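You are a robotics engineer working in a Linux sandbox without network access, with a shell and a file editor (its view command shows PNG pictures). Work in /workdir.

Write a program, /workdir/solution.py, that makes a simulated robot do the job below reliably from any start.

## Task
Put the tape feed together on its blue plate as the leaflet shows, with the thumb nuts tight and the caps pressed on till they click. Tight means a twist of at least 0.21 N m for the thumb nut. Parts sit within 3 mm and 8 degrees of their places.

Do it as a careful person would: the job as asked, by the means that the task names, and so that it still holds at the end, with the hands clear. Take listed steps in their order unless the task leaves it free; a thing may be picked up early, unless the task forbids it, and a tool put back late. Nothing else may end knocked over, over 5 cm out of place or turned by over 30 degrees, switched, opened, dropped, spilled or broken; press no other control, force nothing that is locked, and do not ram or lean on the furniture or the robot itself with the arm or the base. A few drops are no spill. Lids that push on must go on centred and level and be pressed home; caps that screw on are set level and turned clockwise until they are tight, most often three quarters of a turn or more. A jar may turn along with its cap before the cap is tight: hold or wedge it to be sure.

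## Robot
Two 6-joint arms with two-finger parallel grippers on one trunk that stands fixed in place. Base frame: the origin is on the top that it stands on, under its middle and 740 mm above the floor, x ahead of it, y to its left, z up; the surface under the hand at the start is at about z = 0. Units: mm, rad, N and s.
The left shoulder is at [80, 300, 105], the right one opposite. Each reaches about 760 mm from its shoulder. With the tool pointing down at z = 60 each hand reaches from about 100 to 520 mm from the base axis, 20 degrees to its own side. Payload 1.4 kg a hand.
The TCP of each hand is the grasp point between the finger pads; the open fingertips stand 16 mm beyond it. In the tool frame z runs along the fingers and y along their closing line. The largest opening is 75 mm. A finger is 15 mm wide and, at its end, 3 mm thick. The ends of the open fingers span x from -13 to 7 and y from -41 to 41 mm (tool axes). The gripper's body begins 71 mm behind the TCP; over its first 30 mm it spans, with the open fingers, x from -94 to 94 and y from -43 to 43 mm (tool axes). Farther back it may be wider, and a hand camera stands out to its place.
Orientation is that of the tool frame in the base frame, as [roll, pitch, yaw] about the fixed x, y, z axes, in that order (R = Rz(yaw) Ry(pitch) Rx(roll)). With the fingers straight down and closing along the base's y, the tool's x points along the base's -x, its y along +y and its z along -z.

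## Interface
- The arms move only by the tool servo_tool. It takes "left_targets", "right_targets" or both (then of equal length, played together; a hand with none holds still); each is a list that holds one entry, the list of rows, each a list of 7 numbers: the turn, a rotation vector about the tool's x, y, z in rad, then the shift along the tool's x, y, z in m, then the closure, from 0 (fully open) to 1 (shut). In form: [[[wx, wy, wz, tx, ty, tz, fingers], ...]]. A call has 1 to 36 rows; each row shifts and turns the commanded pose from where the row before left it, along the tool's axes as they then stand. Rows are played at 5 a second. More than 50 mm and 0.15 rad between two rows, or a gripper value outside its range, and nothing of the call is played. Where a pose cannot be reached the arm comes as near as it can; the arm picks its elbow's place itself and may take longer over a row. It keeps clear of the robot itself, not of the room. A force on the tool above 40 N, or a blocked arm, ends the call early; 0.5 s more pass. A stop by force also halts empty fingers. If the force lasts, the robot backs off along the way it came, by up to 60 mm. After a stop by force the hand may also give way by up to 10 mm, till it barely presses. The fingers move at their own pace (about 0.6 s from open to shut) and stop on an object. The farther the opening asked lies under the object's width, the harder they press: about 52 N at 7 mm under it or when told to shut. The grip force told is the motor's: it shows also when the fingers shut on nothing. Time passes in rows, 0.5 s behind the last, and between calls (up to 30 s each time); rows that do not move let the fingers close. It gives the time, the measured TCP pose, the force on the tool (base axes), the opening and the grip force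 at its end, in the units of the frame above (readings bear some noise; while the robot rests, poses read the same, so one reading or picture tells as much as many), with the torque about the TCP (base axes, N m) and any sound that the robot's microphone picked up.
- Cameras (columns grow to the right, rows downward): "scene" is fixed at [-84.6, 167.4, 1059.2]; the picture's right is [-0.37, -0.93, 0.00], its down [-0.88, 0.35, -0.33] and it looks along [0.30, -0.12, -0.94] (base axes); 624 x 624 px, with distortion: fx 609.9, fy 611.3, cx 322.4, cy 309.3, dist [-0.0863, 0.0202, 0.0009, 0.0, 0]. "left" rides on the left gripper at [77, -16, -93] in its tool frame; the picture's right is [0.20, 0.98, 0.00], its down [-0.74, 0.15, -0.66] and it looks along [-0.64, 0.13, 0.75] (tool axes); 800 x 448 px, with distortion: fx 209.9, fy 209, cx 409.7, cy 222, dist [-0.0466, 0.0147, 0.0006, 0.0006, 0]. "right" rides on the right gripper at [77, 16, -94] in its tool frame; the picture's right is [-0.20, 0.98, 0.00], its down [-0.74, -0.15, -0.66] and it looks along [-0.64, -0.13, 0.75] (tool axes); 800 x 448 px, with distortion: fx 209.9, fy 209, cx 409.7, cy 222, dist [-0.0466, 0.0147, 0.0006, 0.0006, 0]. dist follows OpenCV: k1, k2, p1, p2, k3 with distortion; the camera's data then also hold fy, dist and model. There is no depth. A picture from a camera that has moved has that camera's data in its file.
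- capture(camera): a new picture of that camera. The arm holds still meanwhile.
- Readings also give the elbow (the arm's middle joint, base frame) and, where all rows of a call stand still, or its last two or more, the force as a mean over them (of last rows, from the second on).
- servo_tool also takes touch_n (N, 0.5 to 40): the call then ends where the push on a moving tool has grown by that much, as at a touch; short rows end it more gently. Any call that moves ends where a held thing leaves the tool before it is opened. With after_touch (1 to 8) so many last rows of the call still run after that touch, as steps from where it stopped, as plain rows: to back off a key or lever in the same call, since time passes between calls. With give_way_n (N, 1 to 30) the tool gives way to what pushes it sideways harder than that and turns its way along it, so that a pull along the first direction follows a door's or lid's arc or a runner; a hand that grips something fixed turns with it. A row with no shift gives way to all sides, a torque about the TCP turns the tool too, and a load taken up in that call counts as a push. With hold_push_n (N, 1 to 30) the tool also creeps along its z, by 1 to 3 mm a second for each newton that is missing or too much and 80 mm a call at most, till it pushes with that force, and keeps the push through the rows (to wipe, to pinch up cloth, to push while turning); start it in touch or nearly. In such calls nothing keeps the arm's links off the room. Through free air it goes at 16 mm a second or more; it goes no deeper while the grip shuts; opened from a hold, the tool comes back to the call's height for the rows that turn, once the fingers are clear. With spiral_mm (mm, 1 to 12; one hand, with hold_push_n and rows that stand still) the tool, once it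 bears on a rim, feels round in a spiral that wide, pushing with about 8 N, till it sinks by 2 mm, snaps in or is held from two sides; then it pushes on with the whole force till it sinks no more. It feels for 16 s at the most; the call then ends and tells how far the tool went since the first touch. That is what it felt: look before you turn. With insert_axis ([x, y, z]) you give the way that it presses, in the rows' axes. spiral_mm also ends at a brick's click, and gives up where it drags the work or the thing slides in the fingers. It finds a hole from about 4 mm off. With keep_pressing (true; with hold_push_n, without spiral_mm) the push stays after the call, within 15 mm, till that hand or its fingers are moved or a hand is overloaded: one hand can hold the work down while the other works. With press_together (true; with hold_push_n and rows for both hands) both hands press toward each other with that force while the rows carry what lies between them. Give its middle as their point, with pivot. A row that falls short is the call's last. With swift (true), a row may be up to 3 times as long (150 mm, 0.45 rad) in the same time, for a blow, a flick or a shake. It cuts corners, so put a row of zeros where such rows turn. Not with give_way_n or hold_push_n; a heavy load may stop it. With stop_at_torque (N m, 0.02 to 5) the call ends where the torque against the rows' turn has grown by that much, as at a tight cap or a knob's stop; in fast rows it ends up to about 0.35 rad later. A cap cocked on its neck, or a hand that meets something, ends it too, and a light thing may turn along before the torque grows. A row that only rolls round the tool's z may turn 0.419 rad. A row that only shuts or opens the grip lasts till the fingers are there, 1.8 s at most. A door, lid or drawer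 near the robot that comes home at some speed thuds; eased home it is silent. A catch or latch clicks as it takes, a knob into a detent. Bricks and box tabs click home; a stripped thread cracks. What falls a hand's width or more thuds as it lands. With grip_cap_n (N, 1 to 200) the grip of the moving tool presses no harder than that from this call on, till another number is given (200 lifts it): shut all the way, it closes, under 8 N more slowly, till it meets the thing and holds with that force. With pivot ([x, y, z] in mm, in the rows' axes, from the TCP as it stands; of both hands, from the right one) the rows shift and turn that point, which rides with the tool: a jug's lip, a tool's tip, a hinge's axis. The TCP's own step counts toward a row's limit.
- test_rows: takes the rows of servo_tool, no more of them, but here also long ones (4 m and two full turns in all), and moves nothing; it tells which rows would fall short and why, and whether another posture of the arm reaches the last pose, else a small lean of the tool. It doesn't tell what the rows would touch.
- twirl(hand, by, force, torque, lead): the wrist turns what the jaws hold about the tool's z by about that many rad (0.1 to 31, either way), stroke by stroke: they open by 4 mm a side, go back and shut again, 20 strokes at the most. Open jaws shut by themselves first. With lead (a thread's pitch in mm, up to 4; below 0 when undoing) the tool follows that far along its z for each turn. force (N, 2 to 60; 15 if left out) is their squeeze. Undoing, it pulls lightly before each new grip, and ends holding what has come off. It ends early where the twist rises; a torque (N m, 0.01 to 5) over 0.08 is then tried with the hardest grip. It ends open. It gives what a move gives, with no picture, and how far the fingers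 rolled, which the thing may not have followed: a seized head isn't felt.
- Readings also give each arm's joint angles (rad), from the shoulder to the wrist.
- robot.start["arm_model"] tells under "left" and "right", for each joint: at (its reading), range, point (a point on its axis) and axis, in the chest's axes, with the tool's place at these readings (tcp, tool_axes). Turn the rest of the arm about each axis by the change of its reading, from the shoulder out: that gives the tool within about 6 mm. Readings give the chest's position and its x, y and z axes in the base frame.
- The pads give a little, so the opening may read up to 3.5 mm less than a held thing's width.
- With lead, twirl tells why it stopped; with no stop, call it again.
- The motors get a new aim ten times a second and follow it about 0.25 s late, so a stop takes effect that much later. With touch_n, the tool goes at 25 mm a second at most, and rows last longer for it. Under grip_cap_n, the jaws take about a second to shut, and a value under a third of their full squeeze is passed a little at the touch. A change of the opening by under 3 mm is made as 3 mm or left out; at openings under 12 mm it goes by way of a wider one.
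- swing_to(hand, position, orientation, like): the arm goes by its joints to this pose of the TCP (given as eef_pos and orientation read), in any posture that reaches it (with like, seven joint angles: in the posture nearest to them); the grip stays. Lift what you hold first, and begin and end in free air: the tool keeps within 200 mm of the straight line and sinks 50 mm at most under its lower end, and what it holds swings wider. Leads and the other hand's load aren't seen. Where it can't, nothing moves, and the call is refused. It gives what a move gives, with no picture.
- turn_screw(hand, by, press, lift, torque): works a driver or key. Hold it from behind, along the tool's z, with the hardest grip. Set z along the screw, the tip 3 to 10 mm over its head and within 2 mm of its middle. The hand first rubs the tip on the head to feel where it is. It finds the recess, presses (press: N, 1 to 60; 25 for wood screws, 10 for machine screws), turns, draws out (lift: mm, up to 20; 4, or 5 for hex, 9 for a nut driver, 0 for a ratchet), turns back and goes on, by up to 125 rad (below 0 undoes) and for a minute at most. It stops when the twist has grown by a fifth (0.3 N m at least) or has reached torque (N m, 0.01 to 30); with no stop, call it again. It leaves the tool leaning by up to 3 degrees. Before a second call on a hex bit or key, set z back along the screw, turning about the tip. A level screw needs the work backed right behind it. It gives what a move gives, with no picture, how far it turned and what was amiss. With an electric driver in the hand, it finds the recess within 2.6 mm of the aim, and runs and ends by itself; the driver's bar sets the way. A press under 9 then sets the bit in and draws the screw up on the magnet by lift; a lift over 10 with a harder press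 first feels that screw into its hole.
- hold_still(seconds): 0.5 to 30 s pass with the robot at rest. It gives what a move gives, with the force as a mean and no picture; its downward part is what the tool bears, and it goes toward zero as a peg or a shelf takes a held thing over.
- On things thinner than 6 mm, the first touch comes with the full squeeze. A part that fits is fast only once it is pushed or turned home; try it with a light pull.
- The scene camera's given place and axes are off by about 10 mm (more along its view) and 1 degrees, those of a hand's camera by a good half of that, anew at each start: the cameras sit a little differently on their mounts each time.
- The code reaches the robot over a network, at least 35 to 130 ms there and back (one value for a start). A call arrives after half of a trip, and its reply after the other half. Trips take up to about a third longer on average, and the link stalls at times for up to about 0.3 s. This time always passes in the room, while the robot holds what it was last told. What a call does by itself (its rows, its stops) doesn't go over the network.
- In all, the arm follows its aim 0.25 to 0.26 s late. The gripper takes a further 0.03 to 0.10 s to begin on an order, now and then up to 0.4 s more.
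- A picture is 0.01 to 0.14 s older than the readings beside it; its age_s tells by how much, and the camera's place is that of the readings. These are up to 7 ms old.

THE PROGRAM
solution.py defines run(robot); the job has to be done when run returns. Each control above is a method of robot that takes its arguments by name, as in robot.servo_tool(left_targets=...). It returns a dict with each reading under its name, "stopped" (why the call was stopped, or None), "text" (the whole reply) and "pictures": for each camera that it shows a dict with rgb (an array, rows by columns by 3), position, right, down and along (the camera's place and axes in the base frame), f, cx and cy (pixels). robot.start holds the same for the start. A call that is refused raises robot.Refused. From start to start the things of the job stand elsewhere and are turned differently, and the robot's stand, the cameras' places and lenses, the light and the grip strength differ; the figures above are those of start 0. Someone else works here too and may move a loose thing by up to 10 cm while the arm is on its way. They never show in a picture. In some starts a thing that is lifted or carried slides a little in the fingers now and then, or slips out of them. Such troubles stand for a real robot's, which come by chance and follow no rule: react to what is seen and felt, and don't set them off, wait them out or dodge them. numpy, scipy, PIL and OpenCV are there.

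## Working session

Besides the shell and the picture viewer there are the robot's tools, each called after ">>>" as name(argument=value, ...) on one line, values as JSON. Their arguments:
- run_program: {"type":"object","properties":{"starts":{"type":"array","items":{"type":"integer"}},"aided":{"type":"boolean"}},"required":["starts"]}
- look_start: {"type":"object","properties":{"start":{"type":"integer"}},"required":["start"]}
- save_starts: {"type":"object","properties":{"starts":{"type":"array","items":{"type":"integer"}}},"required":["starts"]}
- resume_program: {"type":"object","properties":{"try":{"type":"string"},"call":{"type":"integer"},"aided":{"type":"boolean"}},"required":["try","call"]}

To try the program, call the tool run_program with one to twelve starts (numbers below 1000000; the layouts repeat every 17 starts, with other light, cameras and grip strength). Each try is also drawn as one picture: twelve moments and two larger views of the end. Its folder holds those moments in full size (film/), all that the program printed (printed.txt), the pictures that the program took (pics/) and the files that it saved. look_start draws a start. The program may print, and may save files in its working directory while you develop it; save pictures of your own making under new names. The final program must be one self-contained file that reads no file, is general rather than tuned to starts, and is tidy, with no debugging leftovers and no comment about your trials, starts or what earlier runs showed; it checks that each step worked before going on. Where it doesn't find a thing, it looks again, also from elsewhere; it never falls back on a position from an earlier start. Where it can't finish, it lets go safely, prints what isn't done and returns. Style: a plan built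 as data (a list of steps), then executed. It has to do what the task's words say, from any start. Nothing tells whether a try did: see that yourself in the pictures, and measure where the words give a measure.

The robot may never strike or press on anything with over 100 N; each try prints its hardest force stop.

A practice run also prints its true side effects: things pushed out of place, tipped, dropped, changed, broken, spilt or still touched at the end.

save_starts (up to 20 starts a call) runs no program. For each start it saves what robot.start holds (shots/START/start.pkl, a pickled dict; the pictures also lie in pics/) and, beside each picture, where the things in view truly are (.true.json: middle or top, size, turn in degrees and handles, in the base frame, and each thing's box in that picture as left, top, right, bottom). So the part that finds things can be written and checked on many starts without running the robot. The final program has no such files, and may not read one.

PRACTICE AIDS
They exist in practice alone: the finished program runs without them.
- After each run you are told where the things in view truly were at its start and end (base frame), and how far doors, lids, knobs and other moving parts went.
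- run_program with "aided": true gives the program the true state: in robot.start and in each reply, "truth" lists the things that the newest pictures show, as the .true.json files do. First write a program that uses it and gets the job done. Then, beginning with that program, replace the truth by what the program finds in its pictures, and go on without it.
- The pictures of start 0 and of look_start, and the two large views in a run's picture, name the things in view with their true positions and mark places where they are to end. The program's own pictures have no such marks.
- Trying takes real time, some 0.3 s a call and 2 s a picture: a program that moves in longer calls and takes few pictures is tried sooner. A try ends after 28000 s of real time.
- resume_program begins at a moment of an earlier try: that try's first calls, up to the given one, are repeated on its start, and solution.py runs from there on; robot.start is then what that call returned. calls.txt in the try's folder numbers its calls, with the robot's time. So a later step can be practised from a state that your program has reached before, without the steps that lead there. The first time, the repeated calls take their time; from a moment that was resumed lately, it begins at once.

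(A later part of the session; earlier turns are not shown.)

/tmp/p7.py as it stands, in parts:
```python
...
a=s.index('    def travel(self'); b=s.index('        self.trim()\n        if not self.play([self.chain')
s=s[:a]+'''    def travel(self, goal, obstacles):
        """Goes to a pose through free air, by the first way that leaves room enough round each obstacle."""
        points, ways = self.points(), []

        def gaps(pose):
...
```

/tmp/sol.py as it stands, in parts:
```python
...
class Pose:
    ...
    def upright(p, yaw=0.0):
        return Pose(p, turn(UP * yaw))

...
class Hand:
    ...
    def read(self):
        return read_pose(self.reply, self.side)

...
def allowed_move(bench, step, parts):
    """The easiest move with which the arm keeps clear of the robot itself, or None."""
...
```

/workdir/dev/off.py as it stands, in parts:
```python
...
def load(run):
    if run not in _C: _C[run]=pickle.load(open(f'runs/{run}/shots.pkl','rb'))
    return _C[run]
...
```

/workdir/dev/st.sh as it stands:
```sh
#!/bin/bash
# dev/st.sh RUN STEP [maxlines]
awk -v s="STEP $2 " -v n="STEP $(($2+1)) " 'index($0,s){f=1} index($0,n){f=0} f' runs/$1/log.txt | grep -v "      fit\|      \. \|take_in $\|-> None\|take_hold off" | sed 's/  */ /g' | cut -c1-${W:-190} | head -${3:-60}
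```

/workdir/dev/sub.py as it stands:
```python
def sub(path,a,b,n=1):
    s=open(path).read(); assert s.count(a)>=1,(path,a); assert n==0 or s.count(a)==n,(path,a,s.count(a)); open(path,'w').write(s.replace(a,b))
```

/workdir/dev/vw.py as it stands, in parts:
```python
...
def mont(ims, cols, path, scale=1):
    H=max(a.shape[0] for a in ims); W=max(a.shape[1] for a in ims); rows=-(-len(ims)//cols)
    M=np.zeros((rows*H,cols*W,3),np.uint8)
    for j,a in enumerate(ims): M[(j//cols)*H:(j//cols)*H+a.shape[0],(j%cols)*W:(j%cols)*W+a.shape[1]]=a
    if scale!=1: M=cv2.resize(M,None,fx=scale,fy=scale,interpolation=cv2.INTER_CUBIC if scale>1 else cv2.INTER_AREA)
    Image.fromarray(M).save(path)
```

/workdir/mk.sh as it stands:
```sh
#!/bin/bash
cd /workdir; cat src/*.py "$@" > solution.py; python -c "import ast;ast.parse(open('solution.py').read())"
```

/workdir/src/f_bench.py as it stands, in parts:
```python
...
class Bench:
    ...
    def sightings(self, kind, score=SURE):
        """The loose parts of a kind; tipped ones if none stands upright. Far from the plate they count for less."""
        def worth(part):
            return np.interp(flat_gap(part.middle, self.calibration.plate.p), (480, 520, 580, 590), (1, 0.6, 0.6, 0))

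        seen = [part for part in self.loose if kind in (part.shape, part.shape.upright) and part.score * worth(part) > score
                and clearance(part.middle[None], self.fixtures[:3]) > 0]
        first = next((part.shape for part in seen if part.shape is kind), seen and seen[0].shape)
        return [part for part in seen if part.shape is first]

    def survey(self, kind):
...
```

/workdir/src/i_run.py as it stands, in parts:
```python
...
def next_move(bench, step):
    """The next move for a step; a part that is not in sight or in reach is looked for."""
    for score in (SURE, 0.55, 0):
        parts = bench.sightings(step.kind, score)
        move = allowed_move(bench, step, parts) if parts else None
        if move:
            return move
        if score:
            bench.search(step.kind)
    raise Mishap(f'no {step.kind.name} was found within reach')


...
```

```bash
cd /workdir && python - <<'E'
import sys; sys.path.insert(0,'dev')
from sub import sub
sub('src/f_bench.py',"""        \"\"\"The loose parts of a kind; tipped ones if none stands upright. Far from the plate they count for less.\"\"\"
""","""        \"\"\"The loose parts of a kind, the upright ones first. Far from the plate they count for less.\"\"\"
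""")
sub('src/f_bench.py',"""        first = next((part.shape for part in seen if part.shape is kind), seen and seen[0].shape)
        return [part for part in seen if part.shape is first]
""","""        return sorted(seen, key=lambda part: (part.shape is not kind, -part.score))
""")
sub('src/i_run.py',"""        move = allowed_move(bench, step, parts) if parts else None
        if move:
            return move
""","""        for shape in dict.fromkeys(part.shape for part in parts):
            move = allowed_move(bench, step, [part for part in parts if part.shape is shape])
            if move:
                return move
""")
E
./mk.sh dev/trace.py
```

```text
(no output)
```

>>> run_program(starts=[75,76,77,78,79,80,81,82,83,84])

```text
start 75: the program ran to its end; ended at 1219 s after 838 calls; force stops 0; side effects: none; picture: runs/039_start75/film.png
truly, at the start (base frame, mm): brake washer middle [199.0, 203.0, 4.0], turned 107.0 degrees; reel platter middle [197.0, 330.0, 12.0], turned 50.0 degrees; small tape reel middle [489.0, 149.0, 10.0], turned 84.0 degrees; keeper disc middle [433.0, 291.0, 8.0], turned 88.0 degrees; roller bush middle [241.0, 118.0, 5.0], turned -8.0 degrees; roller bush middle [292.0, -246.0, 5.0], turned -106.0 degrees; drive roller middle [215.0, 36.0, 11.0], turned -90.0 degrees; pinch roller middle [252.0, -89.0, 11.0], turned 134.0 degrees; roller bridge middle [423.0, -203.0, 5.0], turned -37.0 degrees; guide roller middle [480.0, -23.0, 12.0], turned -84.0 degrees; guide roller middle [440.0, -360.0, 12.0], turned 154.0 degrees; tape guide middle [145.0, -158.0, 20.0], turned -13.0 degrees; thumb nut middle [340.0, 344.0, 8.0], turned 110.0 degrees; thumb nut middle [174.0, -79.0, 8.0], turned -3.0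 degrees; thumb nut middle [143.0, 46.0, 8.0], turned -131.0 degrees; post cap middle [358.0, -220.0, 8.0], turned 111.0 degrees
truly, at the end (base frame, mm): reel platter middle [380.0, 150.0, 31.0], turned -21.0 degrees; small tape reel middle [381.0, 150.0, 32.0], turned 63.0 degrees; keeper disc middle [380.0, 150.0, 51.0], turned 63.0 degrees; drive roller middle [338.0, 5.0, 33.0], turned -30.0 degrees; pinch roller middle [392.0, 4.0, 33.0], turned -173.0 degrees; roller bridge middle [366.0, 4.0, 50.0], turned -90.0 degrees; guide roller middle [410.0, 57.0, 32.0], turned -71.0 degrees; guide roller middle [317.0, 87.0, 32.0], turned -137.0 degrees; tape guide middle [365.0, -46.0, 32.0], turned -90.0 degrees; thumb nut middle [338.0, 4.0, 62.0], turned 33.0 degrees; thumb nut middle [392.0, 4.0, 62.0], turned 12.0 degrees; thumb nut middle [380.0, 150.0, 66.0], turned -119.0 degrees; post cap middle [317.0, 88.0, 53.0], turned 169.0 degrees; post cap middle [410.0, 58.0, 53.0], turned 80.0 degrees; long partition middle [229.0, 535.0, 17.0], turned -90.0 degrees; long partition middle [263.0, 535.0, 17.0], turned -90.0 degrees
truly, parts that move: white mailer left inner wall turns from 90 (shut) to 0 (open) degrees: 0 at the start, 0 to 0 on the way, 0 at the end; white mailer left wall top turns from 90 (shut) to 0 (open) degrees: 0 at the start, 0 to 0 on the way, 0 at the end; white mailer left outer wall turns from 90 (shut) to 0 (open) degrees: -0 at the start, -0 to -0 on the way, -0 at the end
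cap on the far guide post: the cap is not between the fingers
The tape feed is put together.

start 76: the program ran to its end; ended at 1171 s after 821 calls; force stops 0; side effects: none; picture: runs/039_start76/film.png
truly, at the start (base frame, mm): brake washer middle [310.0, 210.0, 4.0], turned 139.0 degrees; reel platter middle [102.0, 126.0, 12.0], turned -76.0 degrees; small tape reel middle [480.0, -75.0, 10.0], turned -115.0 degrees; keeper disc middle [492.0, 296.0, 8.0], turned -138.0 degrees; roller bush middle [334.0, -179.0, 5.0], turned -169.0 degrees; roller bush middle [444.0, -303.0, 5.0], turned -137.0 degrees; drive roller middle [255.0, -231.0, 11.0], turned -105.0 degrees; pinch roller middle [364.0, -273.0, 11.0], turned -95.0 degrees; roller bridge middle [362.0, -372.0, 5.0], turned 3.0 degrees; guide roller middle [461.0, 198.0, 12.0], turned 153.0 degrees; guide roller middle [246.0, 138.0, 12.0], turned 61.0 degrees; tape guide middle [198.0, -41.0, 20.0], turned -74.0 degrees; thumb nut middle [133.0, -171.0, 8.0], turned 114.0 degrees; thumb nut middle [235.0, -97.0, 8.0], turned 40.0 degrees; thumb nut middle [484.0, 47.0, 8.0], turned -96.0 degrees; post cap middle [516.0, -253.0, 8.0], turned 119.0 degrees
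truly, at the end (base frame, mm): reel platter middle [380.0, 100.0, 31.0], turned -26.0 degrees; small tape reel middle [379.0, 99.0, 32.0], turned -92.0 degrees; keeper disc middle [380.0, 101.0, 51.0], turned -171.0 degrees; drive roller middle [337.0, -46.0, 33.0], turned -113.0 degrees; pinch roller middle [391.0, -46.0, 33.0], turned -64.0 degrees; roller bridge middle [364.0, -47.0, 50.0], turned 90.0 degrees; guide roller middle [410.0, 8.0, 32.0], turned -144.0 degrees; guide roller middle [317.0, 38.0, 32.0], turned 27.0 degrees; tape guide middle [364.0, -96.0, 32.0], turned -90.0 degrees; thumb nut middle [392.0, -46.0, 62.0], turned 104.0 degrees; thumb nut middle [380.0, 100.0, 66.0], turned 79.0 degrees; thumb nut middle [338.0, -46.0, 62.0], turned -108.0 degrees; post cap middle [317.0, 38.0, 53.0], turned 165.0 degrees; post cap middle [410.0, 8.0, 53.0], turned 125.0 degrees; long partition middle [229.0, 485.0, 17.0], turned -90.0 degrees; white mailer left inner wall middle [110.0, -601.0, 2.0], turned to 0.0 degrees (shut 90.0, open 0.0)
truly, parts that move: white mailer left inner wall turns from 90 (shut) to 0 (open) degrees: 0 at the start, 0 to 0 on the way, 0 at the end
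The tape feed is put together.

start 77: the program ran to its end; ended at 1203 s after 818 calls; force stops 0; side effects: none; picture: runs/039_start77/film.png
truly, at the start (base frame, mm): brake washer middle [232.0, 31.0, 4.0], turned 136.0 degrees; reel platter middle [132.0, 76.0, 12.0], turned 15.0 degrees; small tape reel middle [328.0, 271.0, 10.0], turned 118.0 degrees; keeper disc middle [474.0, 284.0, 8.0], turned -136.0 degrees; roller bush middle [558.0, -252.0, 5.0], turned 154.0 degrees; roller bush middle [221.0, -110.0, 5.0], turned 71.0 degrees; drive roller middle [166.0, -250.0, 11.0], turned -112.0 degrees; pinch roller middle [442.0, -195.0, 11.0], turned 89.0 degrees; roller bridge middle [498.0, 116.0, 5.0], turned -7.0 degrees; guide roller middle [174.0, -40.0, 12.0], turned -23.0 degrees; guide roller middle [449.0, -275.0, 12.0], turned 56.0 degrees; tape guide middle [455.0, -139.0, 20.0], turned 82.0 degrees; thumb nut middle [230.0, 313.0, 8.0], turned 138.0 degrees; thumb nut middle [370.0, -191.0, 8.0], turned 74.0 degrees; thumb nut middle [340.0, -263.0, 8.0], turned -44.0 degrees; post cap middle [143.0, -166.0, 8.0], turned 8.0 degrees
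truly, at the end (base frame, mm): reel platter middle [380.0, 100.0, 31.0], turned 54.0 degrees; keeper disc middle [380.0, 101.0, 51.0], turned -166.0 degrees; drive roller middle [337.0, -46.0, 33.0], turned -109.0 degrees; pinch roller middle [393.0, -46.0, 33.0], turned 65.0 degrees; roller bridge middle [365.0, -46.0, 50.0], turned 90.0 degrees; guide roller middle [409.0, 8.0, 32.0], turned -31.0 degrees; guide roller middle [317.0, 38.0, 32.0], turned 67.0 degrees; tape guide middle [364.0, -96.0, 32.0], turned 90.0 degrees; thumb nut middle [380.0, 100.0, 66.0], turned 45.0 degrees; thumb nut middle [338.0, -46.0, 62.0], turned 79.0 degrees; thumb nut middle [392.0, -46.0, 62.0], turned -31.0 degrees; post cap middle [317.0, 38.0, 53.0], turned 34.0 degrees; post cap middle [410.0, 8.0, 53.0], turned 109.0 degrees; white mailer left inner wall middle [110.0, -601.0, 2.0], turned to 0.0 degrees (shut 90.0, open 0.0); purple sample box middle [235.0, -575.0, 9.0], turned 0.0 degrees; long partition middle [229.0, 485.0, 17.0], turned -90.0 degrees
truly, parts that move: white mailer left inner wall turns from 90 (shut) to 0 (open) degrees: 0 at the start, 0 to 0 on the way, 0 at the end
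The tape feed is put together.

start 78: the program ran to its end; ended at 1262 s after 866 calls; force stops 0; side effects: none; picture: runs/039_start78/film.png
truly, at the start (base frame, mm): brake washer middle [218.0, 172.0, 4.0], turned 10.0 degrees; reel platter middle [315.0, 200.0, 12.0], turned -107.0 degrees; small tape reel middle [172.0, 96.0, 10.0], turned 177.0 degrees; keeper disc middle [466.0, 282.0, 8.0], turned 127.0 degrees; roller bush middle [286.0, -323.0, 5.0], turned 32.0 degrees; roller bush middle [520.0, -329.0, 5.0], turned -122.0 degrees; drive roller middle [288.0, -183.0, 11.0], turned 23.0 degrees; pinch roller middle [491.0, 7.0, 11.0], turned 104.0 degrees; roller bridge middle [513.0, -243.0, 5.0], turned -104.0 degrees; guide roller middle [184.0, 14.0, 12.0], turned -121.0 degrees; guide roller middle [501.0, -149.0, 12.0], turned -1.0 degrees; tape guide middle [637.0, -195.0, 20.0], turned 84.0 degrees; thumb nut middle [261.0, 324.0, 8.0], turned -94.0 degrees; thumb nut middle [481.0, 168.0, 8.0], turned 17.0 degrees; thumb nut middle [362.0, -206.0, 8.0], turned -100.0 degrees; post cap middle [381.0, -295.0, 8.0], turned 77.0 degrees
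truly, at the end (base frame, mm): reel platter middle [380.0, 100.0, 31.0], turned -118.0 degrees; small tape reel middle [380.0, 100.0, 32.0], turned -153.0 degrees; keeper disc middle [380.0, 101.0, 51.0], turned 51.0 degrees; drive roller middle [337.0, -46.0, 33.0], turned -9.0 degrees; pinch roller middle [391.0, -46.0, 33.0], turned 122.0 degrees; roller bridge middle [365.0, -46.0, 50.0], turned -90.0 degrees; guide roller middle [317.0, 38.0, 32.0], turned -100.0 degrees; guide roller middle [410.0, 8.0, 32.0], turned 37.0 degrees; tape guide middle [364.0, -97.0, 32.0], turned 90.0 degrees; thumb nut middle [380.0, 100.0, 66.0], turned -154.0 degrees; thumb nut middle [338.0, -46.0, 62.0], turned -35.0 degrees; thumb nut middle [392.0, -46.0, 62.0], turned -101.0 degrees; post cap middle [317.0, 38.0, 53.0], turned 129.0 degrees; post cap middle [410.0, 8.0, 53.0], turned -77.0 degrees; white mailer left inner wall middle [110.0, -601.0, 2.0], turned to 0.0 degrees (shut 90.0, open 0.0); purple sample box middle [235.0, -575.0, 9.0], turned 0.0 degrees
truly, parts that move: white mailer left inner wall turns from 90 (shut) to 0 (open) degrees: 0 at the start, 0 to 0 on the way, 0 at the end
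tape guide on the pins: the tape guide slipped out of the fingers
The tape feed is put together.

start 79: the program ran to its end; ended at 1363 s after 941 calls; force stops 0; side effects: none; picture: runs/039_start79/film.png
truly, at the start (base frame, mm): brake washer middle [236.0, 4.0, 4.0], turned 152.0 degrees; reel platter middle [186.0, -140.0, 12.0], turned -168.0 degrees; small tape reel middle [481.0, -43.0, 10.0], turned 96.0 degrees; keeper disc middle [240.0, 187.0, 8.0], turned 151.0 degrees; roller bush middle [345.0, -525.0, 5.0], turned -137.0 degrees; roller bush middle [362.0, -430.0, 5.0], turned 60.0 degrees; drive roller middle [570.0, -485.0, 11.0], turned 171.0 degrees; pinch roller middle [269.0, -429.0, 11.0], turned -47.0 degrees; roller bridge middle [428.0, -512.0, 5.0], turned -176.0 degrees; guide roller middle [457.0, -203.0, 12.0], turned 76.0 degrees; guide roller middle [191.0, -260.0, 12.0], turned 17.0 degrees; tape guide middle [602.0, -351.0, 20.0], turned 148.0 degrees; thumb nut middle [290.0, -267.0, 8.0], turned 2.0 degrees; thumb nut middle [359.0, -268.0, 8.0], turned 1.0 degrees; thumb nut middle [199.0, -435.0, 8.0], turned 26.0 degrees; post cap middle [337.0, -331.0, 8.0], turned -13.0 degrees
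truly, at the end (base frame, mm): reel platter middle [380.0, -1.0, 31.0], turned -178.0 degrees; small tape reel middle [379.0, -1.0, 32.0], turned 122.0 degrees; keeper disc middle [381.0, 0.0, 51.0], turned 147.0 degrees; drive roller middle [338.0, -146.0, 33.0], turned -178.0 degrees; pinch roller middle [392.0, -147.0, 33.0], turned 60.0 degrees; roller bridge middle [366.0, -147.0, 50.0], turned -90.0 degrees; guide roller middle [316.0, -62.0, 32.0], turned 136.0 degrees; guide roller middle [410.0, -93.0, 32.0], turned 92.0 degrees; tape guide middle [365.0, -196.0, 32.0], turned 90.0 degrees; thumb nut middle [380.0, 0.0, 66.0], turned 16.0 degrees; thumb nut middle [392.0, -146.0, 62.0], turned 1.0 degrees; thumb nut middle [338.0, -146.0, 62.0], turned 82.0 degrees; post cap middle [410.0, -92.0, 53.0], turned 51.0 degrees; post cap middle [317.0, -62.0, 53.0], turned -179.0 degrees; purple sample box middle [235.0, -675.0, 9.0], turned 0.0 degrees; white mailer left inner wall middle [110.0, -701.0, 2.0], turned to 0.0 degrees (shut 90.0, open 0.0)
truly, parts that move: white mailer left inner wall turns from 90 (shut) to 0 (open) degrees: 0 at the start, 0 to 0 on the way, 0 at the end
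bush on the near axle: the bush is not where it was seen before
bush on the near axle: the bush is not where it was seen before
pinch roller on the far axle: the pinch roller slipped out of the fingers
drive roller on the near axle: the drive roller slipped out of the fingers
keeper on the spindle: the keeper slipped out of the fingers
tape guide on the pins: the tape guide slipped out of the fingers
The tape feed is put together.

start 80: the program ran to its end; ended at 1317 s after 884 calls; force stops 0; side effects: none; picture: runs/039_start80/film.png
truly, at the start (base frame, mm): brake washer middle [267.0, 325.0, 4.0], turned 52.0 degrees; reel platter middle [106.0, 107.0, 12.0], turned -61.0 degrees; small tape reel middle [421.0, 168.0, 10.0], turned 4.0 degrees; keeper disc middle [243.0, 225.0, 8.0], turned 149.0 degrees; roller bush middle [600.0, -269.0, 5.0], turned 177.0 degrees; roller bush middle [397.0, -122.0, 5.0], turned -172.0 degrees; drive roller middle [280.0, -210.0, 11.0], turned 20.0 degrees; pinch roller middle [162.0, -82.0, 11.0], turned 159.0 degrees; roller bridge middle [423.0, 25.0, 5.0], turned -179.0 degrees; guide roller middle [469.0, -284.0, 12.0], turned -36.0 degrees; guide roller middle [379.0, -336.0, 12.0], turned -117.0 degrees; tape guide middle [250.0, -401.0, 20.0], turned 60.0 degrees; thumb nut middle [206.0, -207.0, 8.0], turned -151.0 degrees; thumb nut middle [140.0, 306.0, 8.0], turned 85.0 degrees; thumb nut middle [194.0, 43.0, 8.0], turned -59.0 degrees; post cap middle [352.0, -149.0, 8.0], turned -70.0 degrees
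truly, at the end (base frame, mm): reel platter middle [331.0, 100.0, 31.0], turned -20.0 degrees; small tape reel middle [331.0, 100.0, 32.0], turned -24.0 degrees; keeper disc middle [329.0, 100.0, 51.0], turned 135.0 degrees; drive roller middle [288.0, -47.0, 33.0], turned 31.0 degrees; pinch roller middle [342.0, -46.0, 33.0], turned 136.0 degrees; roller bridge middle [314.0, -46.0, 50.0], turned 90.0 degrees; guide roller middle [360.0, 8.0, 32.0], turned 8.0 degrees; guide roller middle [267.0, 38.0, 32.0], turned -51.0 degrees; tape guide middle [315.0, -96.0, 32.0], turned 90.0 degrees; thumb nut middle [342.0, -46.0, 62.0], turned -162.0 degrees; thumb nut middle [288.0, -46.0, 62.0], turned -90.0 degrees; thumb nut middle [330.0, 100.0, 66.0], turned -51.0 degrees; post cap middle [267.0, 38.0, 53.0], turned -7.0 degrees; post cap middle [360.0, 8.0, 53.0], turned -48.0 degrees; long partition middle [179.0, 485.0, 17.0], turned -90.0 degrees; long partition middle [213.0, 484.0, 22.0], turned -91.0 degrees
drive roller on the near axle: the drive roller slipped out of the fingers
bridge on the axles: the bridge is not where it was seen before
The tape feed is put together.

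start 81: the program ran to its end; ended at 1313 s after 858 calls; force stops 0; side effects: none; picture: runs/039_start81/film.png
truly, at the start (base frame, mm): brake washer middle [235.0, -10.0, 4.0], turned -100.0 degrees; reel platter middle [113.0, 96.0, 12.0], turned 32.0 degrees; small tape reel middle [487.0, 154.0, 10.0], turned -83.0 degrees; keeper disc middle [453.0, 244.0, 8.0], turned -97.0 degrees; roller bush middle [494.0, -45.0, 5.0], turned 166.0 degrees; roller bush middle [222.0, -99.0, 5.0], turned -125.0 degrees; drive roller middle [401.0, -281.0, 11.0], turned 60.0 degrees; pinch roller middle [545.0, -328.0, 11.0], turned -118.0 degrees; roller bridge middle [102.0, -157.0, 5.0], turned 62.0 degrees; guide roller middle [202.0, 159.0, 12.0], turned 1.0 degrees; guide roller middle [471.0, -174.0, 12.0], turned -57.0 degrees; tape guide middle [226.0, -275.0, 20.0], turned -68.0 degrees; thumb nut middle [212.0, 87.0, 8.0], turned -132.0 degrees; thumb nut middle [512.0, 75.0, 8.0], turned 150.0 degrees; thumb nut middle [208.0, -177.0, 8.0], turned -58.0 degrees; post cap middle [481.0, -318.0, 8.0], turned 64.0 degrees
truly, at the end (base frame, mm): reel platter middle [380.0, 100.0, 31.0], turned 74.0 degrees; small tape reel middle [379.0, 100.0, 32.0], turned -96.0 degrees; keeper disc middle [379.0, 100.0, 51.0], turned -119.0 degrees; drive roller middle [338.0, -47.0, 33.0], turned 54.0 degrees; pinch roller middle [392.0, -46.0, 33.0], turned -98.0 degrees; roller bridge middle [364.0, -45.0, 50.0], turned 90.0 degrees; guide roller middle [409.0, 8.0, 32.0], turned -32.0 degrees; guide roller middle [317.0, 38.0, 32.0], turned -20.0 degrees; tape guide middle [364.0, -96.0, 32.0], turned 90.0 degrees; thumb nut middle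 [380.0, 100.0, 66.0], turned -136.0 degrees; thumb nut middle [338.0, -46.0, 62.0], turned 119.0 degrees; thumb nut middle [392.0, -46.0, 62.0], turned -82.0 degrees; post cap middle [317.0, 38.0, 53.0], turned 120.0 degrees; post cap middle [410.0, 8.0, 53.0], turned 84.0 degrees; purple sample box middle [235.0, -575.0, 9.0], turned 0.0 degrees; white mailer left inner wall middle [110.0, -601.0, 2.0], turned to 0.0 degrees (shut 90.0, open 0.0)
truly, parts that move: white mailer left inner wall turns from 90 (shut) to 0 (open) degrees: 0 at the start, 0 to 0 on the way, 0 at the end; white mailer left lid wing turns from 90 (shut) to 0 (open) degrees: 0 at the start, 0 to 0 on the way, 0 at the end
pinch roller on the far axle: the pinch roller is not where it was seen before
bridge on the axles: the bridge slipped out of the fingers
The tape feed is put together.

start 82: the program ran to its end; ended at 1234 s after 833 calls; force stops 0; side effects: none; picture: runs/039_start82/film.png
truly, at the start (base frame, mm): brake washer middle [179.0, 49.0, 4.0], turned -68.0 degrees; reel platter middle [371.0, 77.0, 12.0], turned 44.0 degrees; small tape reel middle [470.0, -189.0, 10.0], turned -136.0 degrees; keeper disc middle [540.0, 109.0, 8.0], turned -17.0 degrees; roller bush middle [538.0, -523.0, 5.0], turned 42.0 degrees; roller bush middle [249.0, -458.0, 5.0], turned 97.0 degrees; drive roller middle [189.0, -415.0, 11.0], turned -3.0 degrees; pinch roller middle [356.0, -456.0, 11.0], turned -105.0 degrees; roller bridge middle [229.0, -156.0, 5.0], turned -24.0 degrees; guide roller middle [491.0, -351.0, 12.0], turned -26.0 degrees; guide roller middle [359.0, -360.0, 12.0], turned -141.0 degrees; tape guide middle [455.0, -422.0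, 20.0], turned 6.0 degrees; thumb nut middle [495.0, -23.0, 8.0], turned -102.0 degrees; thumb nut middle [230.0, -24.0, 8.0], turned -126.0 degrees; thumb nut middle [130.0, -160.0, 8.0], turned -123.0 degrees; post cap middle [238.0, -311.0, 8.0], turned -98.0 degrees
truly, at the end (base frame, mm): reel platter middle [380.0, -100.0, 31.0], turned 25.0 degrees; small tape reel middle [379.0, -101.0, 32.0], turned -120.0 degrees; keeper disc middle [380.0, -99.0, 51.0], turned -47.0 degrees; drive roller middle [337.0, -246.0, 33.0], turned 50.0 degrees; pinch roller middle [391.0, -246.0, 33.0], turned -83.0 degrees; roller bridge middle [366.0, -247.0, 50.0], turned -90.0 degrees; guide roller middle [317.0, -162.0, 32.0], turned 12.0 degrees; guide roller middle [409.0, -192.0, 32.0], turned -20.0 degrees; tape guide middle [365.0, -296.0, 32.0], turned -90.0 degrees; thumb nut middle [338.0, -246.0, 62.0], turned -126.0 degrees; thumb nut middle [380.0, -100.0, 66.0], turned -174.0 degrees; thumb nut middle [392.0, -246.0, 62.0], turned -166.0 degrees; post cap middle [410.0, -192.0, 53.0], turned -78.0 degrees; post cap middle [317.0, -162.0, 53.0], turned -138.0 degrees; trade case middle [365.0, 540.0, 13.0], turned -90.0 degrees; purple sample box middle [235.0, -775.0, 9.0], turned 0.0 degrees
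The tape feed is put together.

start 83: the program ran to its end; ended at 1195 s after 848 calls; force stops 0; side effects: none; picture: runs/039_start83/film.png
truly, at the start (base frame, mm): brake washer middle [117.0, 187.0, 4.0], turned -117.0 degrees; reel platter middle [283.0, 248.0, 12.0], turned 12.0 degrees; small tape reel middle [492.0, 140.0, 10.0], turned -86.0 degrees; keeper disc middle [451.0, 235.0, 8.0], turned -101.0 degrees; roller bush middle [455.0, -359.0, 5.0], turned -123.0 degrees; roller bush middle [233.0, -167.0, 5.0], turned 5.0 degrees; drive roller middle [237.0, -265.0, 11.0], turned -81.0 degrees; pinch roller middle [436.0, -246.0, 11.0], turned -174.0 degrees; roller bridge middle [197.0, -368.0, 5.0], turned -10.0 degrees; guide roller middle [486.0, 70.0, 12.0], turned -150.0 degrees; guide roller middle [485.0, -126.0, 12.0], turned -126.0 degrees; tape guide middle [116.0, -46.0, 20.0], turned -41.0 degrees; thumb nut middle [178.0, 93.0, 8.0], turned 12.0 degrees; thumb nut middle [235.0, -59.0, 8.0], turned 83.0 degrees; thumb nut middle [306.0, -183.0, 8.0], turned 157.0 degrees; post cap middle [432.0, -305.0, 8.0], turned 36.0 degrees
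truly, at the end (base frame, mm): reel platter middle [381.0, 100.0, 31.0], turned -6.0 degrees; small tape reel middle [381.0, 100.0, 32.0], turned -112.0 degrees; keeper disc middle [380.0, 101.0, 51.0], turned -122.0 degrees; drive roller middle [338.0, -46.0, 33.0], turned -95.0 degrees; pinch roller middle [392.0, -47.0, 33.0], turned -157.0 degrees; roller bridge middle [366.0, -46.0, 50.0], turned 90.0 degrees; guide roller middle [317.0, 38.0, 32.0], turned -151.0 degrees; guide roller middle [410.0, 8.0, 32.0], turned -75.0 degrees; tape guide middle [365.0, -96.0, 32.0], turned -90.0 degrees; thumb nut middle [338.0, -46.0, 62.0], turned -57.0 degrees; thumb nut middle [380.0, 100.0, 66.0], turned 97.0 degrees; thumb nut middle [392.0, -46.0, 62.0], turned 152.0 degrees; post cap middle [317.0, 38.0, 53.0], turned 92.0 degrees; post cap middle [410.0, 8.0, 53.0], turned 113.0 degrees; purple sample box middle [235.0, -575.0, 9.0], turned 0.0 degrees; white mailer left inner wall middle [110.0, -601.0, 2.0], turned to 0.0 degrees (shut 90.0, open 0.0)
truly, parts that move: white mailer left inner wall turns from 90 (shut) to 0 (open) degrees: 0 at the start, 0 to 0 on the way, 0 at the end
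The tape feed is put together.

start 84: the program ran to its end; ended at 1220 s after 859 calls; force stops 0; side effects: none; picture: runs/039_start84/film.png
truly, at the start (base frame, mm): brake washer middle [183.0, -111.0, 4.0], turned -69.0 degrees; reel platter middle [256.0, 200.0, 12.0], turned -23.0 degrees; small tape reel middle [475.0, -46.0, 10.0], turned -162.0 degrees; keeper disc middle [514.0, 192.0, 8.0], turned -94.0 degrees; roller bush middle [479.0, -305.0, 5.0], turned -129.0 degrees; roller bush middle [456.0, -116.0, 5.0], turned 71.0 degrees; drive roller middle [223.0, -21.0, 11.0], turned -120.0 degrees; pinch roller middle [347.0, -384.0, 11.0], turned -11.0 degrees; roller bridge middle [193.0, -260.0, 5.0], turned 155.0 degrees; guide roller middle [505.0, -129.0, 12.0], turned 16.0 degrees; guide roller middle [375.0, -286.0, 12.0], turned 176.0 degrees; tape guide middle [151.0, -380.0, 20.0], turned -86.0 degrees; thumb nut middle [279.0, 78.0, 8.0], turned 7.0 degrees; thumb nut middle [202.0, 50.0, 8.0], turned 177.0 degrees; thumb nut middle [126.0, 49.0, 8.0], turned 60.0 degrees; post cap middle [482.0, -261.0, 8.0], turned -165.0 degrees
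truly, at the end (base frame, mm): reel platter middle [380.0, 1.0, 31.0], turned -41.0 degrees; small tape reel middle [379.0, 1.0, 32.0], turned -135.0 degrees; keeper disc middle [380.0, 1.0, 51.0], turned -123.0 degrees; drive roller middle [338.0, -146.0, 33.0], turned 177.0 degrees; pinch roller middle [392.0, -146.0, 33.0], turned 47.0 degrees; roller bridge middle [365.0, -147.0, 50.0], turned 90.0 degrees; guide roller middle [317.0, -62.0, 32.0], turned 69.0 degrees; guide roller middle [410.0, -92.0, 32.0], turned -155.0 degrees; tape guide middle [365.0, -196.0, 32.0], turned 90.0 degrees; thumb nut middle [338.0, -146.0, 62.0], turned -59.0 degrees; thumb nut middle [380.0, 0.0, 66.0], turned 125.0 degrees; thumb nut middle [392.0, -146.0, 62.0], turned 12.0 degrees; post cap middle [317.0, -62.0, 53.0], turned -127.0 degrees; post cap middle [410.0, -92.0, 53.0], turned 53.0 degrees; purple sample box middle [235.0, -675.0, 9.0], turned 0.0 degrees; white mailer left inner wall middle [110.0, -701.0, 2.0], turned to 0.0 degrees (shut 90.0, open 0.0)
truly, parts that move: white mailer left inner wall turns from 90 (shut) to 0 (open) degrees: 0 at the start, 0 to 0 on the way, 0 at the end
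bush on the far axle: the bush is not where it was seen before
tape guide on the pins: the fingers met something on their way down to the tape guide
tape guide on the pins: the hand was stopped on its way
The tape feed is put together.
```

```bash
cd /workdir; cp -r src old/src_run039; for k in 12 29 46; do python - <<E
import json,glob
for f in sorted(glob.glob('shots/$k/pics/*scene*.true.json')+glob.glob('shots/$k/*scene*.true.json')):
    d=json.load(open(f)); L=d if isinstance(d,list) else d.get('things',d)
    print($k,[ (t.get('name'),t.get('middle')) for t in L if 'partition' in str(t.get('name'))])
E
done; python dev/dg.py 039_start84 039_start80 039_start79 | sed 's/off \[[^]]*\];* *//g' | cut -c1-330
```

```text
12 []
29 []
46 []
== 039_start84
   cal plate [362.5 -87.4   0. ] yaw -0.03; leaflet[177.3-7.70.]yaw0.00
   0 bush pick_up !! the bush is not where it was seen before') @22; height 3.15 @27
   1 bush low 31.06
   11 tape [511] None ["right hand out of reach, approached as far as the arm can: row 2 (r; pick_up !! the fingers met something on their way down to the t @79; cost 3.0 right lean 0.40 grip(56.4,0); [515] None ["right hand out of reach, approached as far as the arm can: row 4 (r; pick_up !! the hand was stopped on its way') @7
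   14 thumb low 5.93; strokes 13 0.03 0.22 0.24 0.27 0.31 0.16 0.3 0.38 0.47
   15 thumb strokes 12 -0.04 0.09 0.33 0.37 0.33 0.37 0.34 0.26 0.2 0.23|-0.15 0.07 0.32 0.39 0.32 0.36 0.29 0.29 0.28 0.23|-0.04 0.2 0.41 0.48
== 039_start80
   cal plate [312.6  17.3   0. ] yaw -0.01; leaflet[168.125.30.1]yaw-0.03
   4 pinch low 20.66
   5 drive sup drive 0.35 @49; [318] stopped in row 1 (right hand): the held thing left the tool; the commanded; thread_on !! e drive roller slipped out of the fingers') @49; sup drive 0.17 @50; height None @50; sup drive 0.15 @51; height None @51; sup drive 0.17 @52; height None @52
   8 reel low 16.64
   9 bridge cost 4.8 left lean 0.12 grip(26,0); pick_up !! the bridge is not where it was seen before') @74; RELAY cost 6.1 right lean 0.24 grip(26,0,tight)
   11 tape cost 3.0 right lean 0.36 grip(56.4,0); low 15.16; sup plate 0.66 @92; sup plate 0.67 @93
   14 thumb [887] None ["left hand out of reach, approached as far as the arm can: row 1 (ro
   15 thumb [1080] None ["right hand out of reach, approached as far as the arm can: row 1 (r
   16 thumb RELAY cost 6.4 left lean 0.57 grip(27.5,0); low 7.69; [1305] None ["left hand out of reach, approached as far as the arm can: row 1 (ro
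== 039_start79
   cal plate [359.9 -78.3   0. ] yaw -0.00; leaflet[174.816.20.2]yaw-0.04
   1 bush pick_up !! the bush is not where it was seen before') @27; pick_up !! the bush is not where it was seen before') @28
   4 pinch [265] stopped in row 6 (right hand): the held thing left the tool; the commanded; thread_on !! e pinch roller slipped out of the fingers') @46; sup pinch 0.18 @47; height None @47; sup pinch 0.20 @48; height None @48; sup pinch 0.21 @49; height None @49
   5 drive [335] stopped in row 7 (right hand): the held thing left the tool; the commanded; thread_on !! e drive roller slipped out of the fingers') @57; sup drive 0.15 @58; height None @58; sup drive 0.12 @59; height None @59; sup drive 0.18 @60; height None @60
   6 guide low 32.88
   7 guide low 33.06
   9 bridge low 25.05
   10 keeper [584] stopped in row 6 (left hand): the held thing left the tool; the commanded; thread_on !! e keeper slipped out of the fingers') @91; sup keepe 0.35 @92; height None @92; sup keepe 0.36 @93; height None @93; sup keepe 0.31 @94; height None @94
   11 tape RELAY cost 7.5 right lean 0.70 grip(18,0); [669] stopped in row 36 (right hand): the held thing left the tool; the commande; set_down !! e tape guide slipped out of the fingers') @102
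   14 thumb [972] None ["right hand out of reach, approached as far as the arm can: row 1 (r
   16 thumb strokes 12 -0.09 0.14 0.24 0.21 0.19 0.17 -0.01 0.14 0.18 0.19|-0.05 0.2 0.34 0.33 0.41 0.45
```

View /workdir/runs/039_start80/film.png

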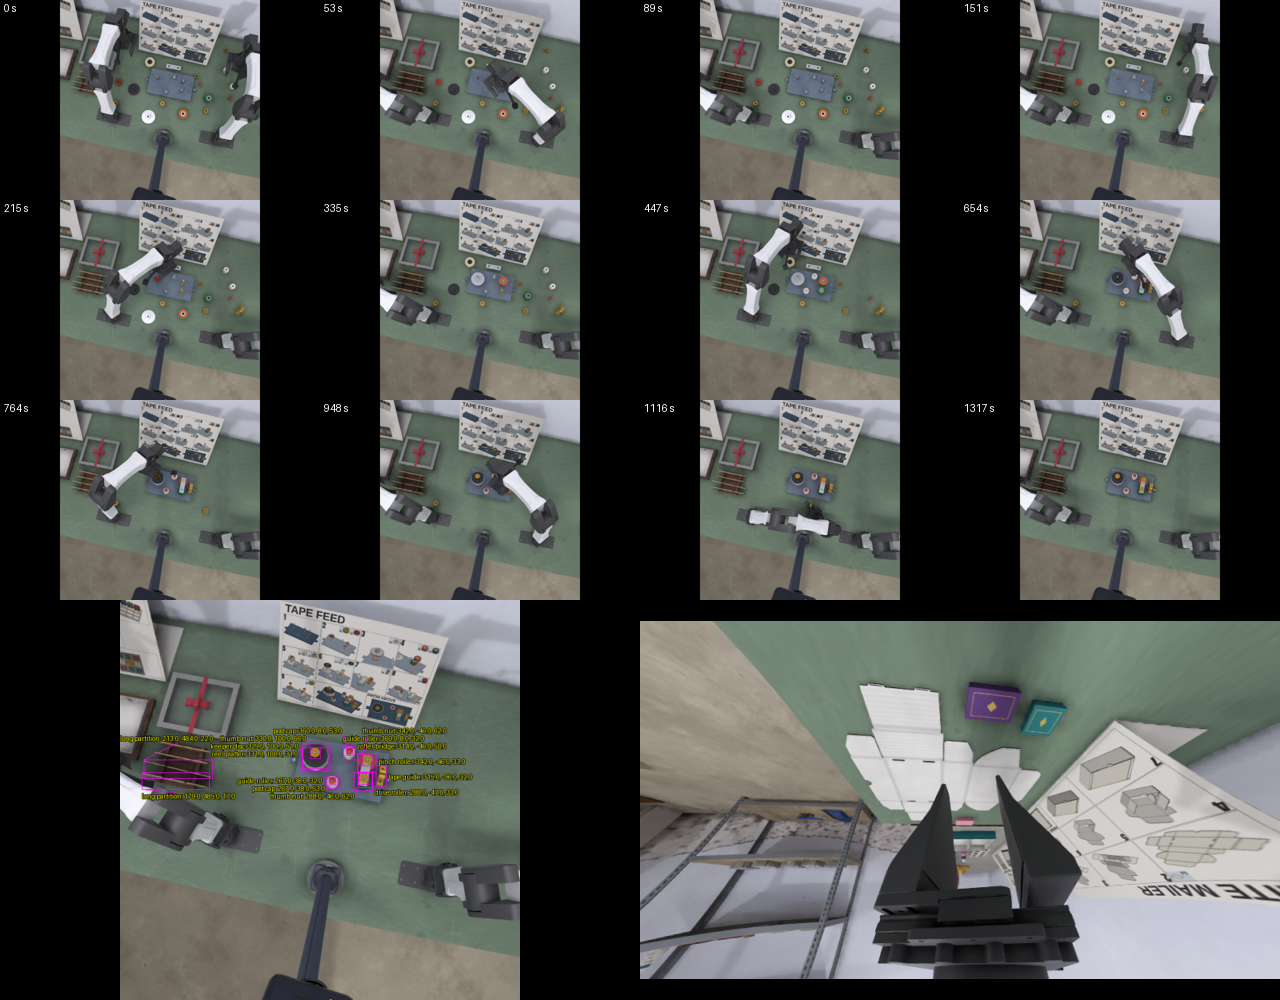

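```bash
cd /workdir && ls runs/039_start80 | head -20; grep -rho "long partition middle \[[^]]*\]" runs/*/*.txt 2>/dev/null | sort | uniq -c | sort -rn | head; ls shots/12 shots/12/pics; grep -l partition shots/*/*/*.json shots/*/*.json 2>/dev/null | head; dev/st.sh 039_start84 11 60 | cut -c1-260
```

```text
cal.pkl
calls.txt
film
film.png
log.txt
pics
printed.txt
shots.pkl
solution.py
shots/12:
pics
start.pkl

shots/12/pics:
000_left.json
000_left.png
000_left.true.json
000_right.json
000_right.png
000_right.true.json
000_scene.json
000_scene.png
000_scene.true.json
 500 STEP 11 tape guide on the pins
 506 allowed_move -> cost 2.2 right lean 0.00 grip(56.4,0) from [ 137.7 -384.2 0. ] yaw -3.10 score 0.78 to [ 358.5 -204.2 12. ] yaw 3.11 final True
 508 shot 79 11:pick_up
 508 take_in tape guide 137,-381 0.82
 511 >> None ["right hand out of reach, approached as far as the arm can: row 2 (row 2: the arm would meet the robot's body; short by 3.0 mm and 0.0 rad)"]
 511 pick_up !! Mishap('the fingers met something on their way down to the tape guide')
 512 allowed_move -> cost 3.0 right lean 0.40 grip(56.4,0) from [ 137.4 -380.8 -0.6] yaw -3.09 score 0.82 to [ 358.5 -204.2 12. ] yaw 3.11 final True
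 515 >> None ["right hand out of reach, approached as far as the arm can: row 4 (row 4: the arm would meet the robot's body; short by 1.0 mm and 0.087 rad)"]
 515 pick_up !! Mishap('the hand was stopped on its way')
 516 allowed_move -> cost 6.5 right lean 0.40 grip(18,0) from [ 137.4 -380.8 -0.6] yaw 0.05 score 0.82 to [ 340. -300. 0.] yaw -1.57 final False
 524 shot 80 11:pick_up
 524 take_in tape guide 136,-381 0.82
 526 shot 81 11:pick_up
 530 shot 82 11:pick_up
 541 lower -> 0.45
 543 allowed_move -> cost 1.1 right lean 0.00 grip(56.4,0) from [ 340. -300. 0.] yaw -1.57 score 1.00 to [ 358.5 -204.2 12. ] yaw 3.11 final True
 548 shot 83 11:pick_up
 548 take_in cap 474,-272 0.98 | cap 422,-318 0.97 | tape guide 341,-300 0.93
 550 shot 84 11:pick_up
 554 shot 85 11:pick_up
 560 shot 86 11:thread_on
 569 lower -> -1.22
 569 thread_on -> [ 358.1 -202.6 12.3] yaw 3.11
 572 shot 87 11:height_on_post
 572 height_on_post -> 0.02
```

```bash
cd /workdir && python - <<'E'
import json,glob
for k in (12,29,46):
    for f in glob.glob(f'shots/{k}/pics/*.true.json'):
        s=open(f).read()
        print(f,len(s),'partition' in s)
E
ls -d runs/*start80 runs/*start63 runs/*start29 runs/*start12; dev/st.sh 039_start80 16 70 | cut -c1-240; dev/st.sh 039_start80 2 20 | cut -c1-240
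```

```text
shots/12/pics/000_scene.true.json 2676 False
shots/12/pics/000_right.true.json 2439 False
shots/12/pics/000_left.true.json 2327 False
shots/29/pics/000_scene.true.json 2680 False
shots/29/pics/000_right.true.json 2470 False
shots/29/pics/000_left.true.json 2357 False
shots/46/pics/000_scene.true.json 2649 False
shots/46/pics/000_right.true.json 2441 False
shots/46/pics/000_left.true.json 2326 False
runs/020_start12
runs/029_start29
runs/031_start29
runs/033_start29
runs/033_start63
runs/035_start29
runs/039_start80
 1082 STEP 16 thumb nut on the near axle
 1090 allowed_move -> cost 6.4 left lean 0.57 grip(27.5,0) from [137.3 307. -0.1] yaw 0.36 score 0.75 to [190. 0. 0.] yaw -2.51 final False
 1095 shot 114 16:pick_up
 1095 take_in thumb nut 139,305 1.00
 1098 shot 115 16:pick_up
 1102 shot 116 16:pick_up
 1116 lower -> 1.17
 1118 allowed_move -> cost 0.4 left lean 0.12 grip(27.5,0) from [190. 0. 0.] yaw -1.16 score 1.00 to [285.2 -48.8 54.6] yaw -1.00 final True
 1123 shot 117 16:pick_up
 1123 take_in thumb nut 191,0 0.97
 1126 shot 118 16:pick_up
 1130 shot 119 16:pick_up
 1134 shot 120 16:thread_on
 1142 lower -> 7.69
 1143 shot 121 16:thread_on
 1150 lower -> 0.80
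 1150 thread_on -> [286.4 -48.2 54.3] yaw -1.00
 1295 >> stopped in row 3 (left hand): the torque grew by the amount asked; the commanded pose is now the measured one ['stopped in row 3 (left hand): the torque grew by the amount asked; th
 1304 tighten -> True
 1305 >> None ["left hand out of reach, approached as far as the arm can: row 1 (row 1: the arm can't take that pose from this posture; short by 0.0 mm and 0.052 rad)"]
 1311 shot 122 16:height_on_post
 1311 height_on_post -> 0.39
 1317 END
 176 STEP 2 brake washer on the spindle
 184 allowed_move -> cost 0.3 left lean 0.00 grip(40,0) from [265.3 326. -0.1] yaw 0.13 score 0.99 to [328.1 97.6 12. ] yaw -0.65 final True
 187 shot 31 2:pick_up
 187 take_in keeper 240,223 0.96 | brake washer 266,323 0.99
 190 shot 32 2:pick_up
 194 shot 33 2:pick_up
 197 shot 34 2:thread_on
 211 lower -> 1.93
 211 thread_on -> [327.5 98. 12.1] yaw -0.65
 214 shot 35 2:height_on_post
 214 height_on_post -> 1.07
```

```bash
cd /workdir && ls runs/039_start80/film runs/039_start80/pics | head -40; python - <<'E'
import glob,cv2,numpy as np,sys
sys.path.insert(0,'dev')
from vw import mont
fs=sorted(glob.glob('runs/039_start80/film/*'))
ims=[]
for f in fs:
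    im=cv2.imread(f)[:,:,::-1]
    if im.shape[0]==624:
        c=cv2.resize(np.ascontiguousarray(im[170:330,20:200]),None,fx=2.4,fy=2.4,interpolation=cv2.INTER_CUBIC); cv2.putText(c,f[-16:],(4,16),0,0.5,(255,255,0)); ims.append(c)
mont(ims[:12],4,'v/a.png')
E
```

```text
runs/039_start80/film:
00_0s.png
01_53s.png
02_89s.png
03_151s.png
04_215s.png
05_335s.png
06_447s.png
07_654s.png
08_764s.png
09_948s.png
10_1116s.png
11_1317s.png

runs/039_start80/pics:
000_left.json
000_left.png
000_right.json
000_right.png
000_scene.json
000_scene.png
004_left.json
004_left.png
007_left.json
007_left.png
009_left.json
009_left.png
012_left.json
012_left.png
014_left.json
014_left.png
017_left.json
017_left.png
019_left.json
019_left.png
021_left.json
021_left.png
024_left.json
024_left.png
026_left.jsonTraceback (most recent call last):
  File "<stdin>", line 10, in <module>
  File "/workdir/dev/vw.py", line 19, in mont
    H=max(a.shape[0] for a in ims); W=max(a.shape[1] for a in ims); rows=-(-len(ims)//cols)
ValueError: max() iterable argument is empty
```

View /workdir/v/a.png

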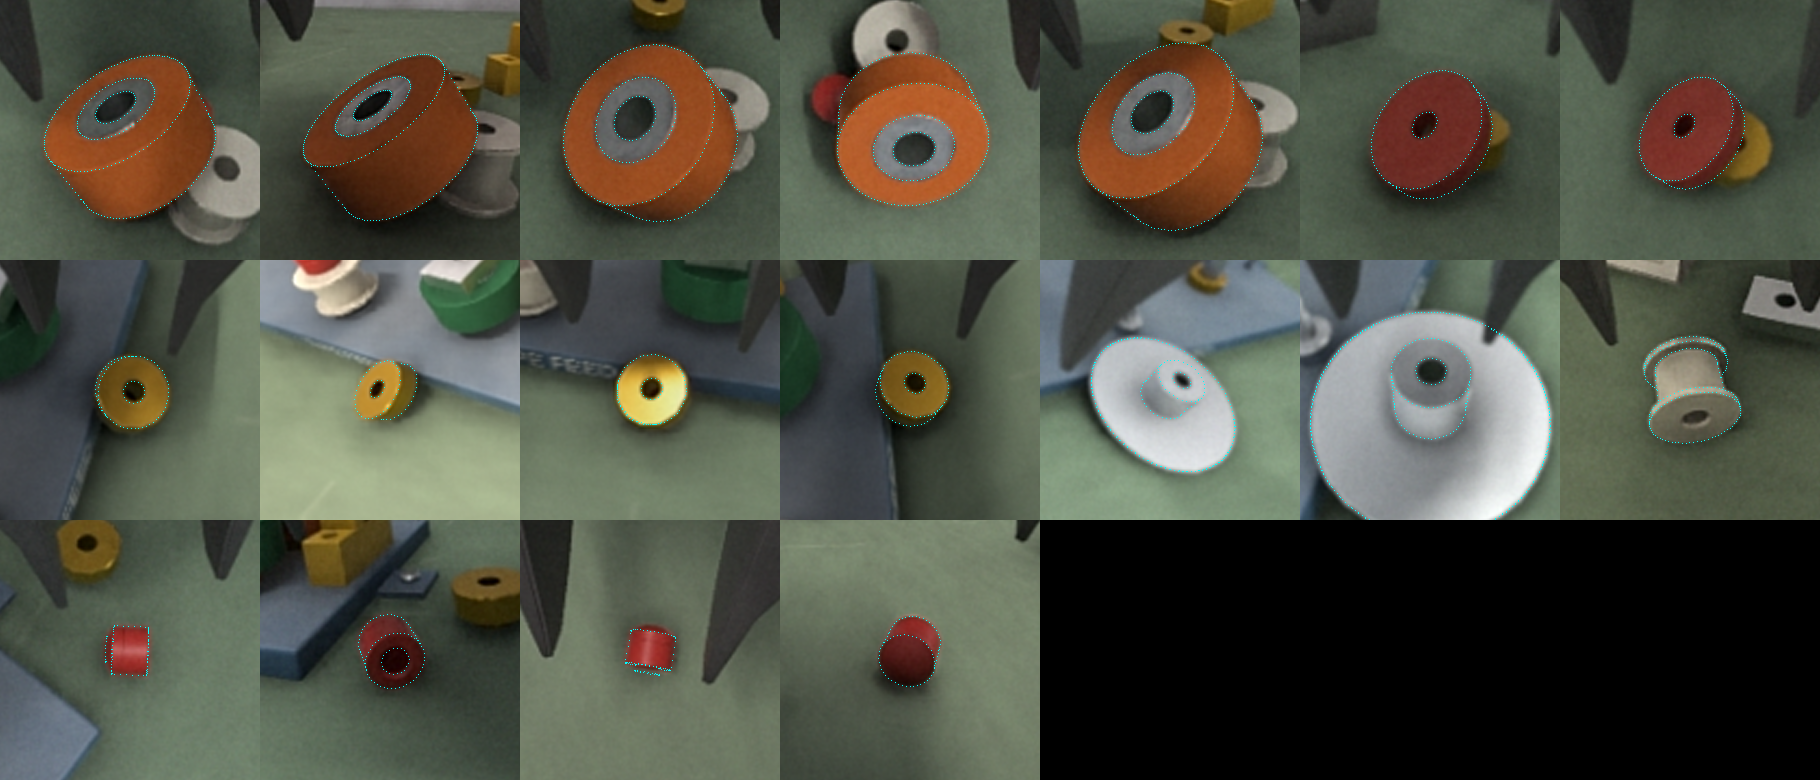

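```bash
cd /workdir && python - <<'E'
import glob,cv2,numpy as np,sys
sys.path.insert(0,'dev')
from vw import mont
ims=[]
for run in ('039_start80','033_start63','035_start29'):
  fs=sorted(glob.glob(f'runs/{run}/film/*'))
  for f in ([fs[0],fs[2],fs[-2],fs[-1]]):
    im=cv2.imread(f)[:,:,::-1]; k=im.shape[0]/624
    c=cv2.resize(np.ascontiguousarray(im[int(170*k):int(330*k),int(10*k):int(200*k)]),(456,384),interpolation=cv2.INTER_CUBIC); cv2.putText(c,run+f[-12:],(4,16),0,0.5,(255,255,0)); ims.append(c)
print(im.shape)
mont(ims[:12],4,'v/a.png')
E
```

```text
(400, 640, 3)
```

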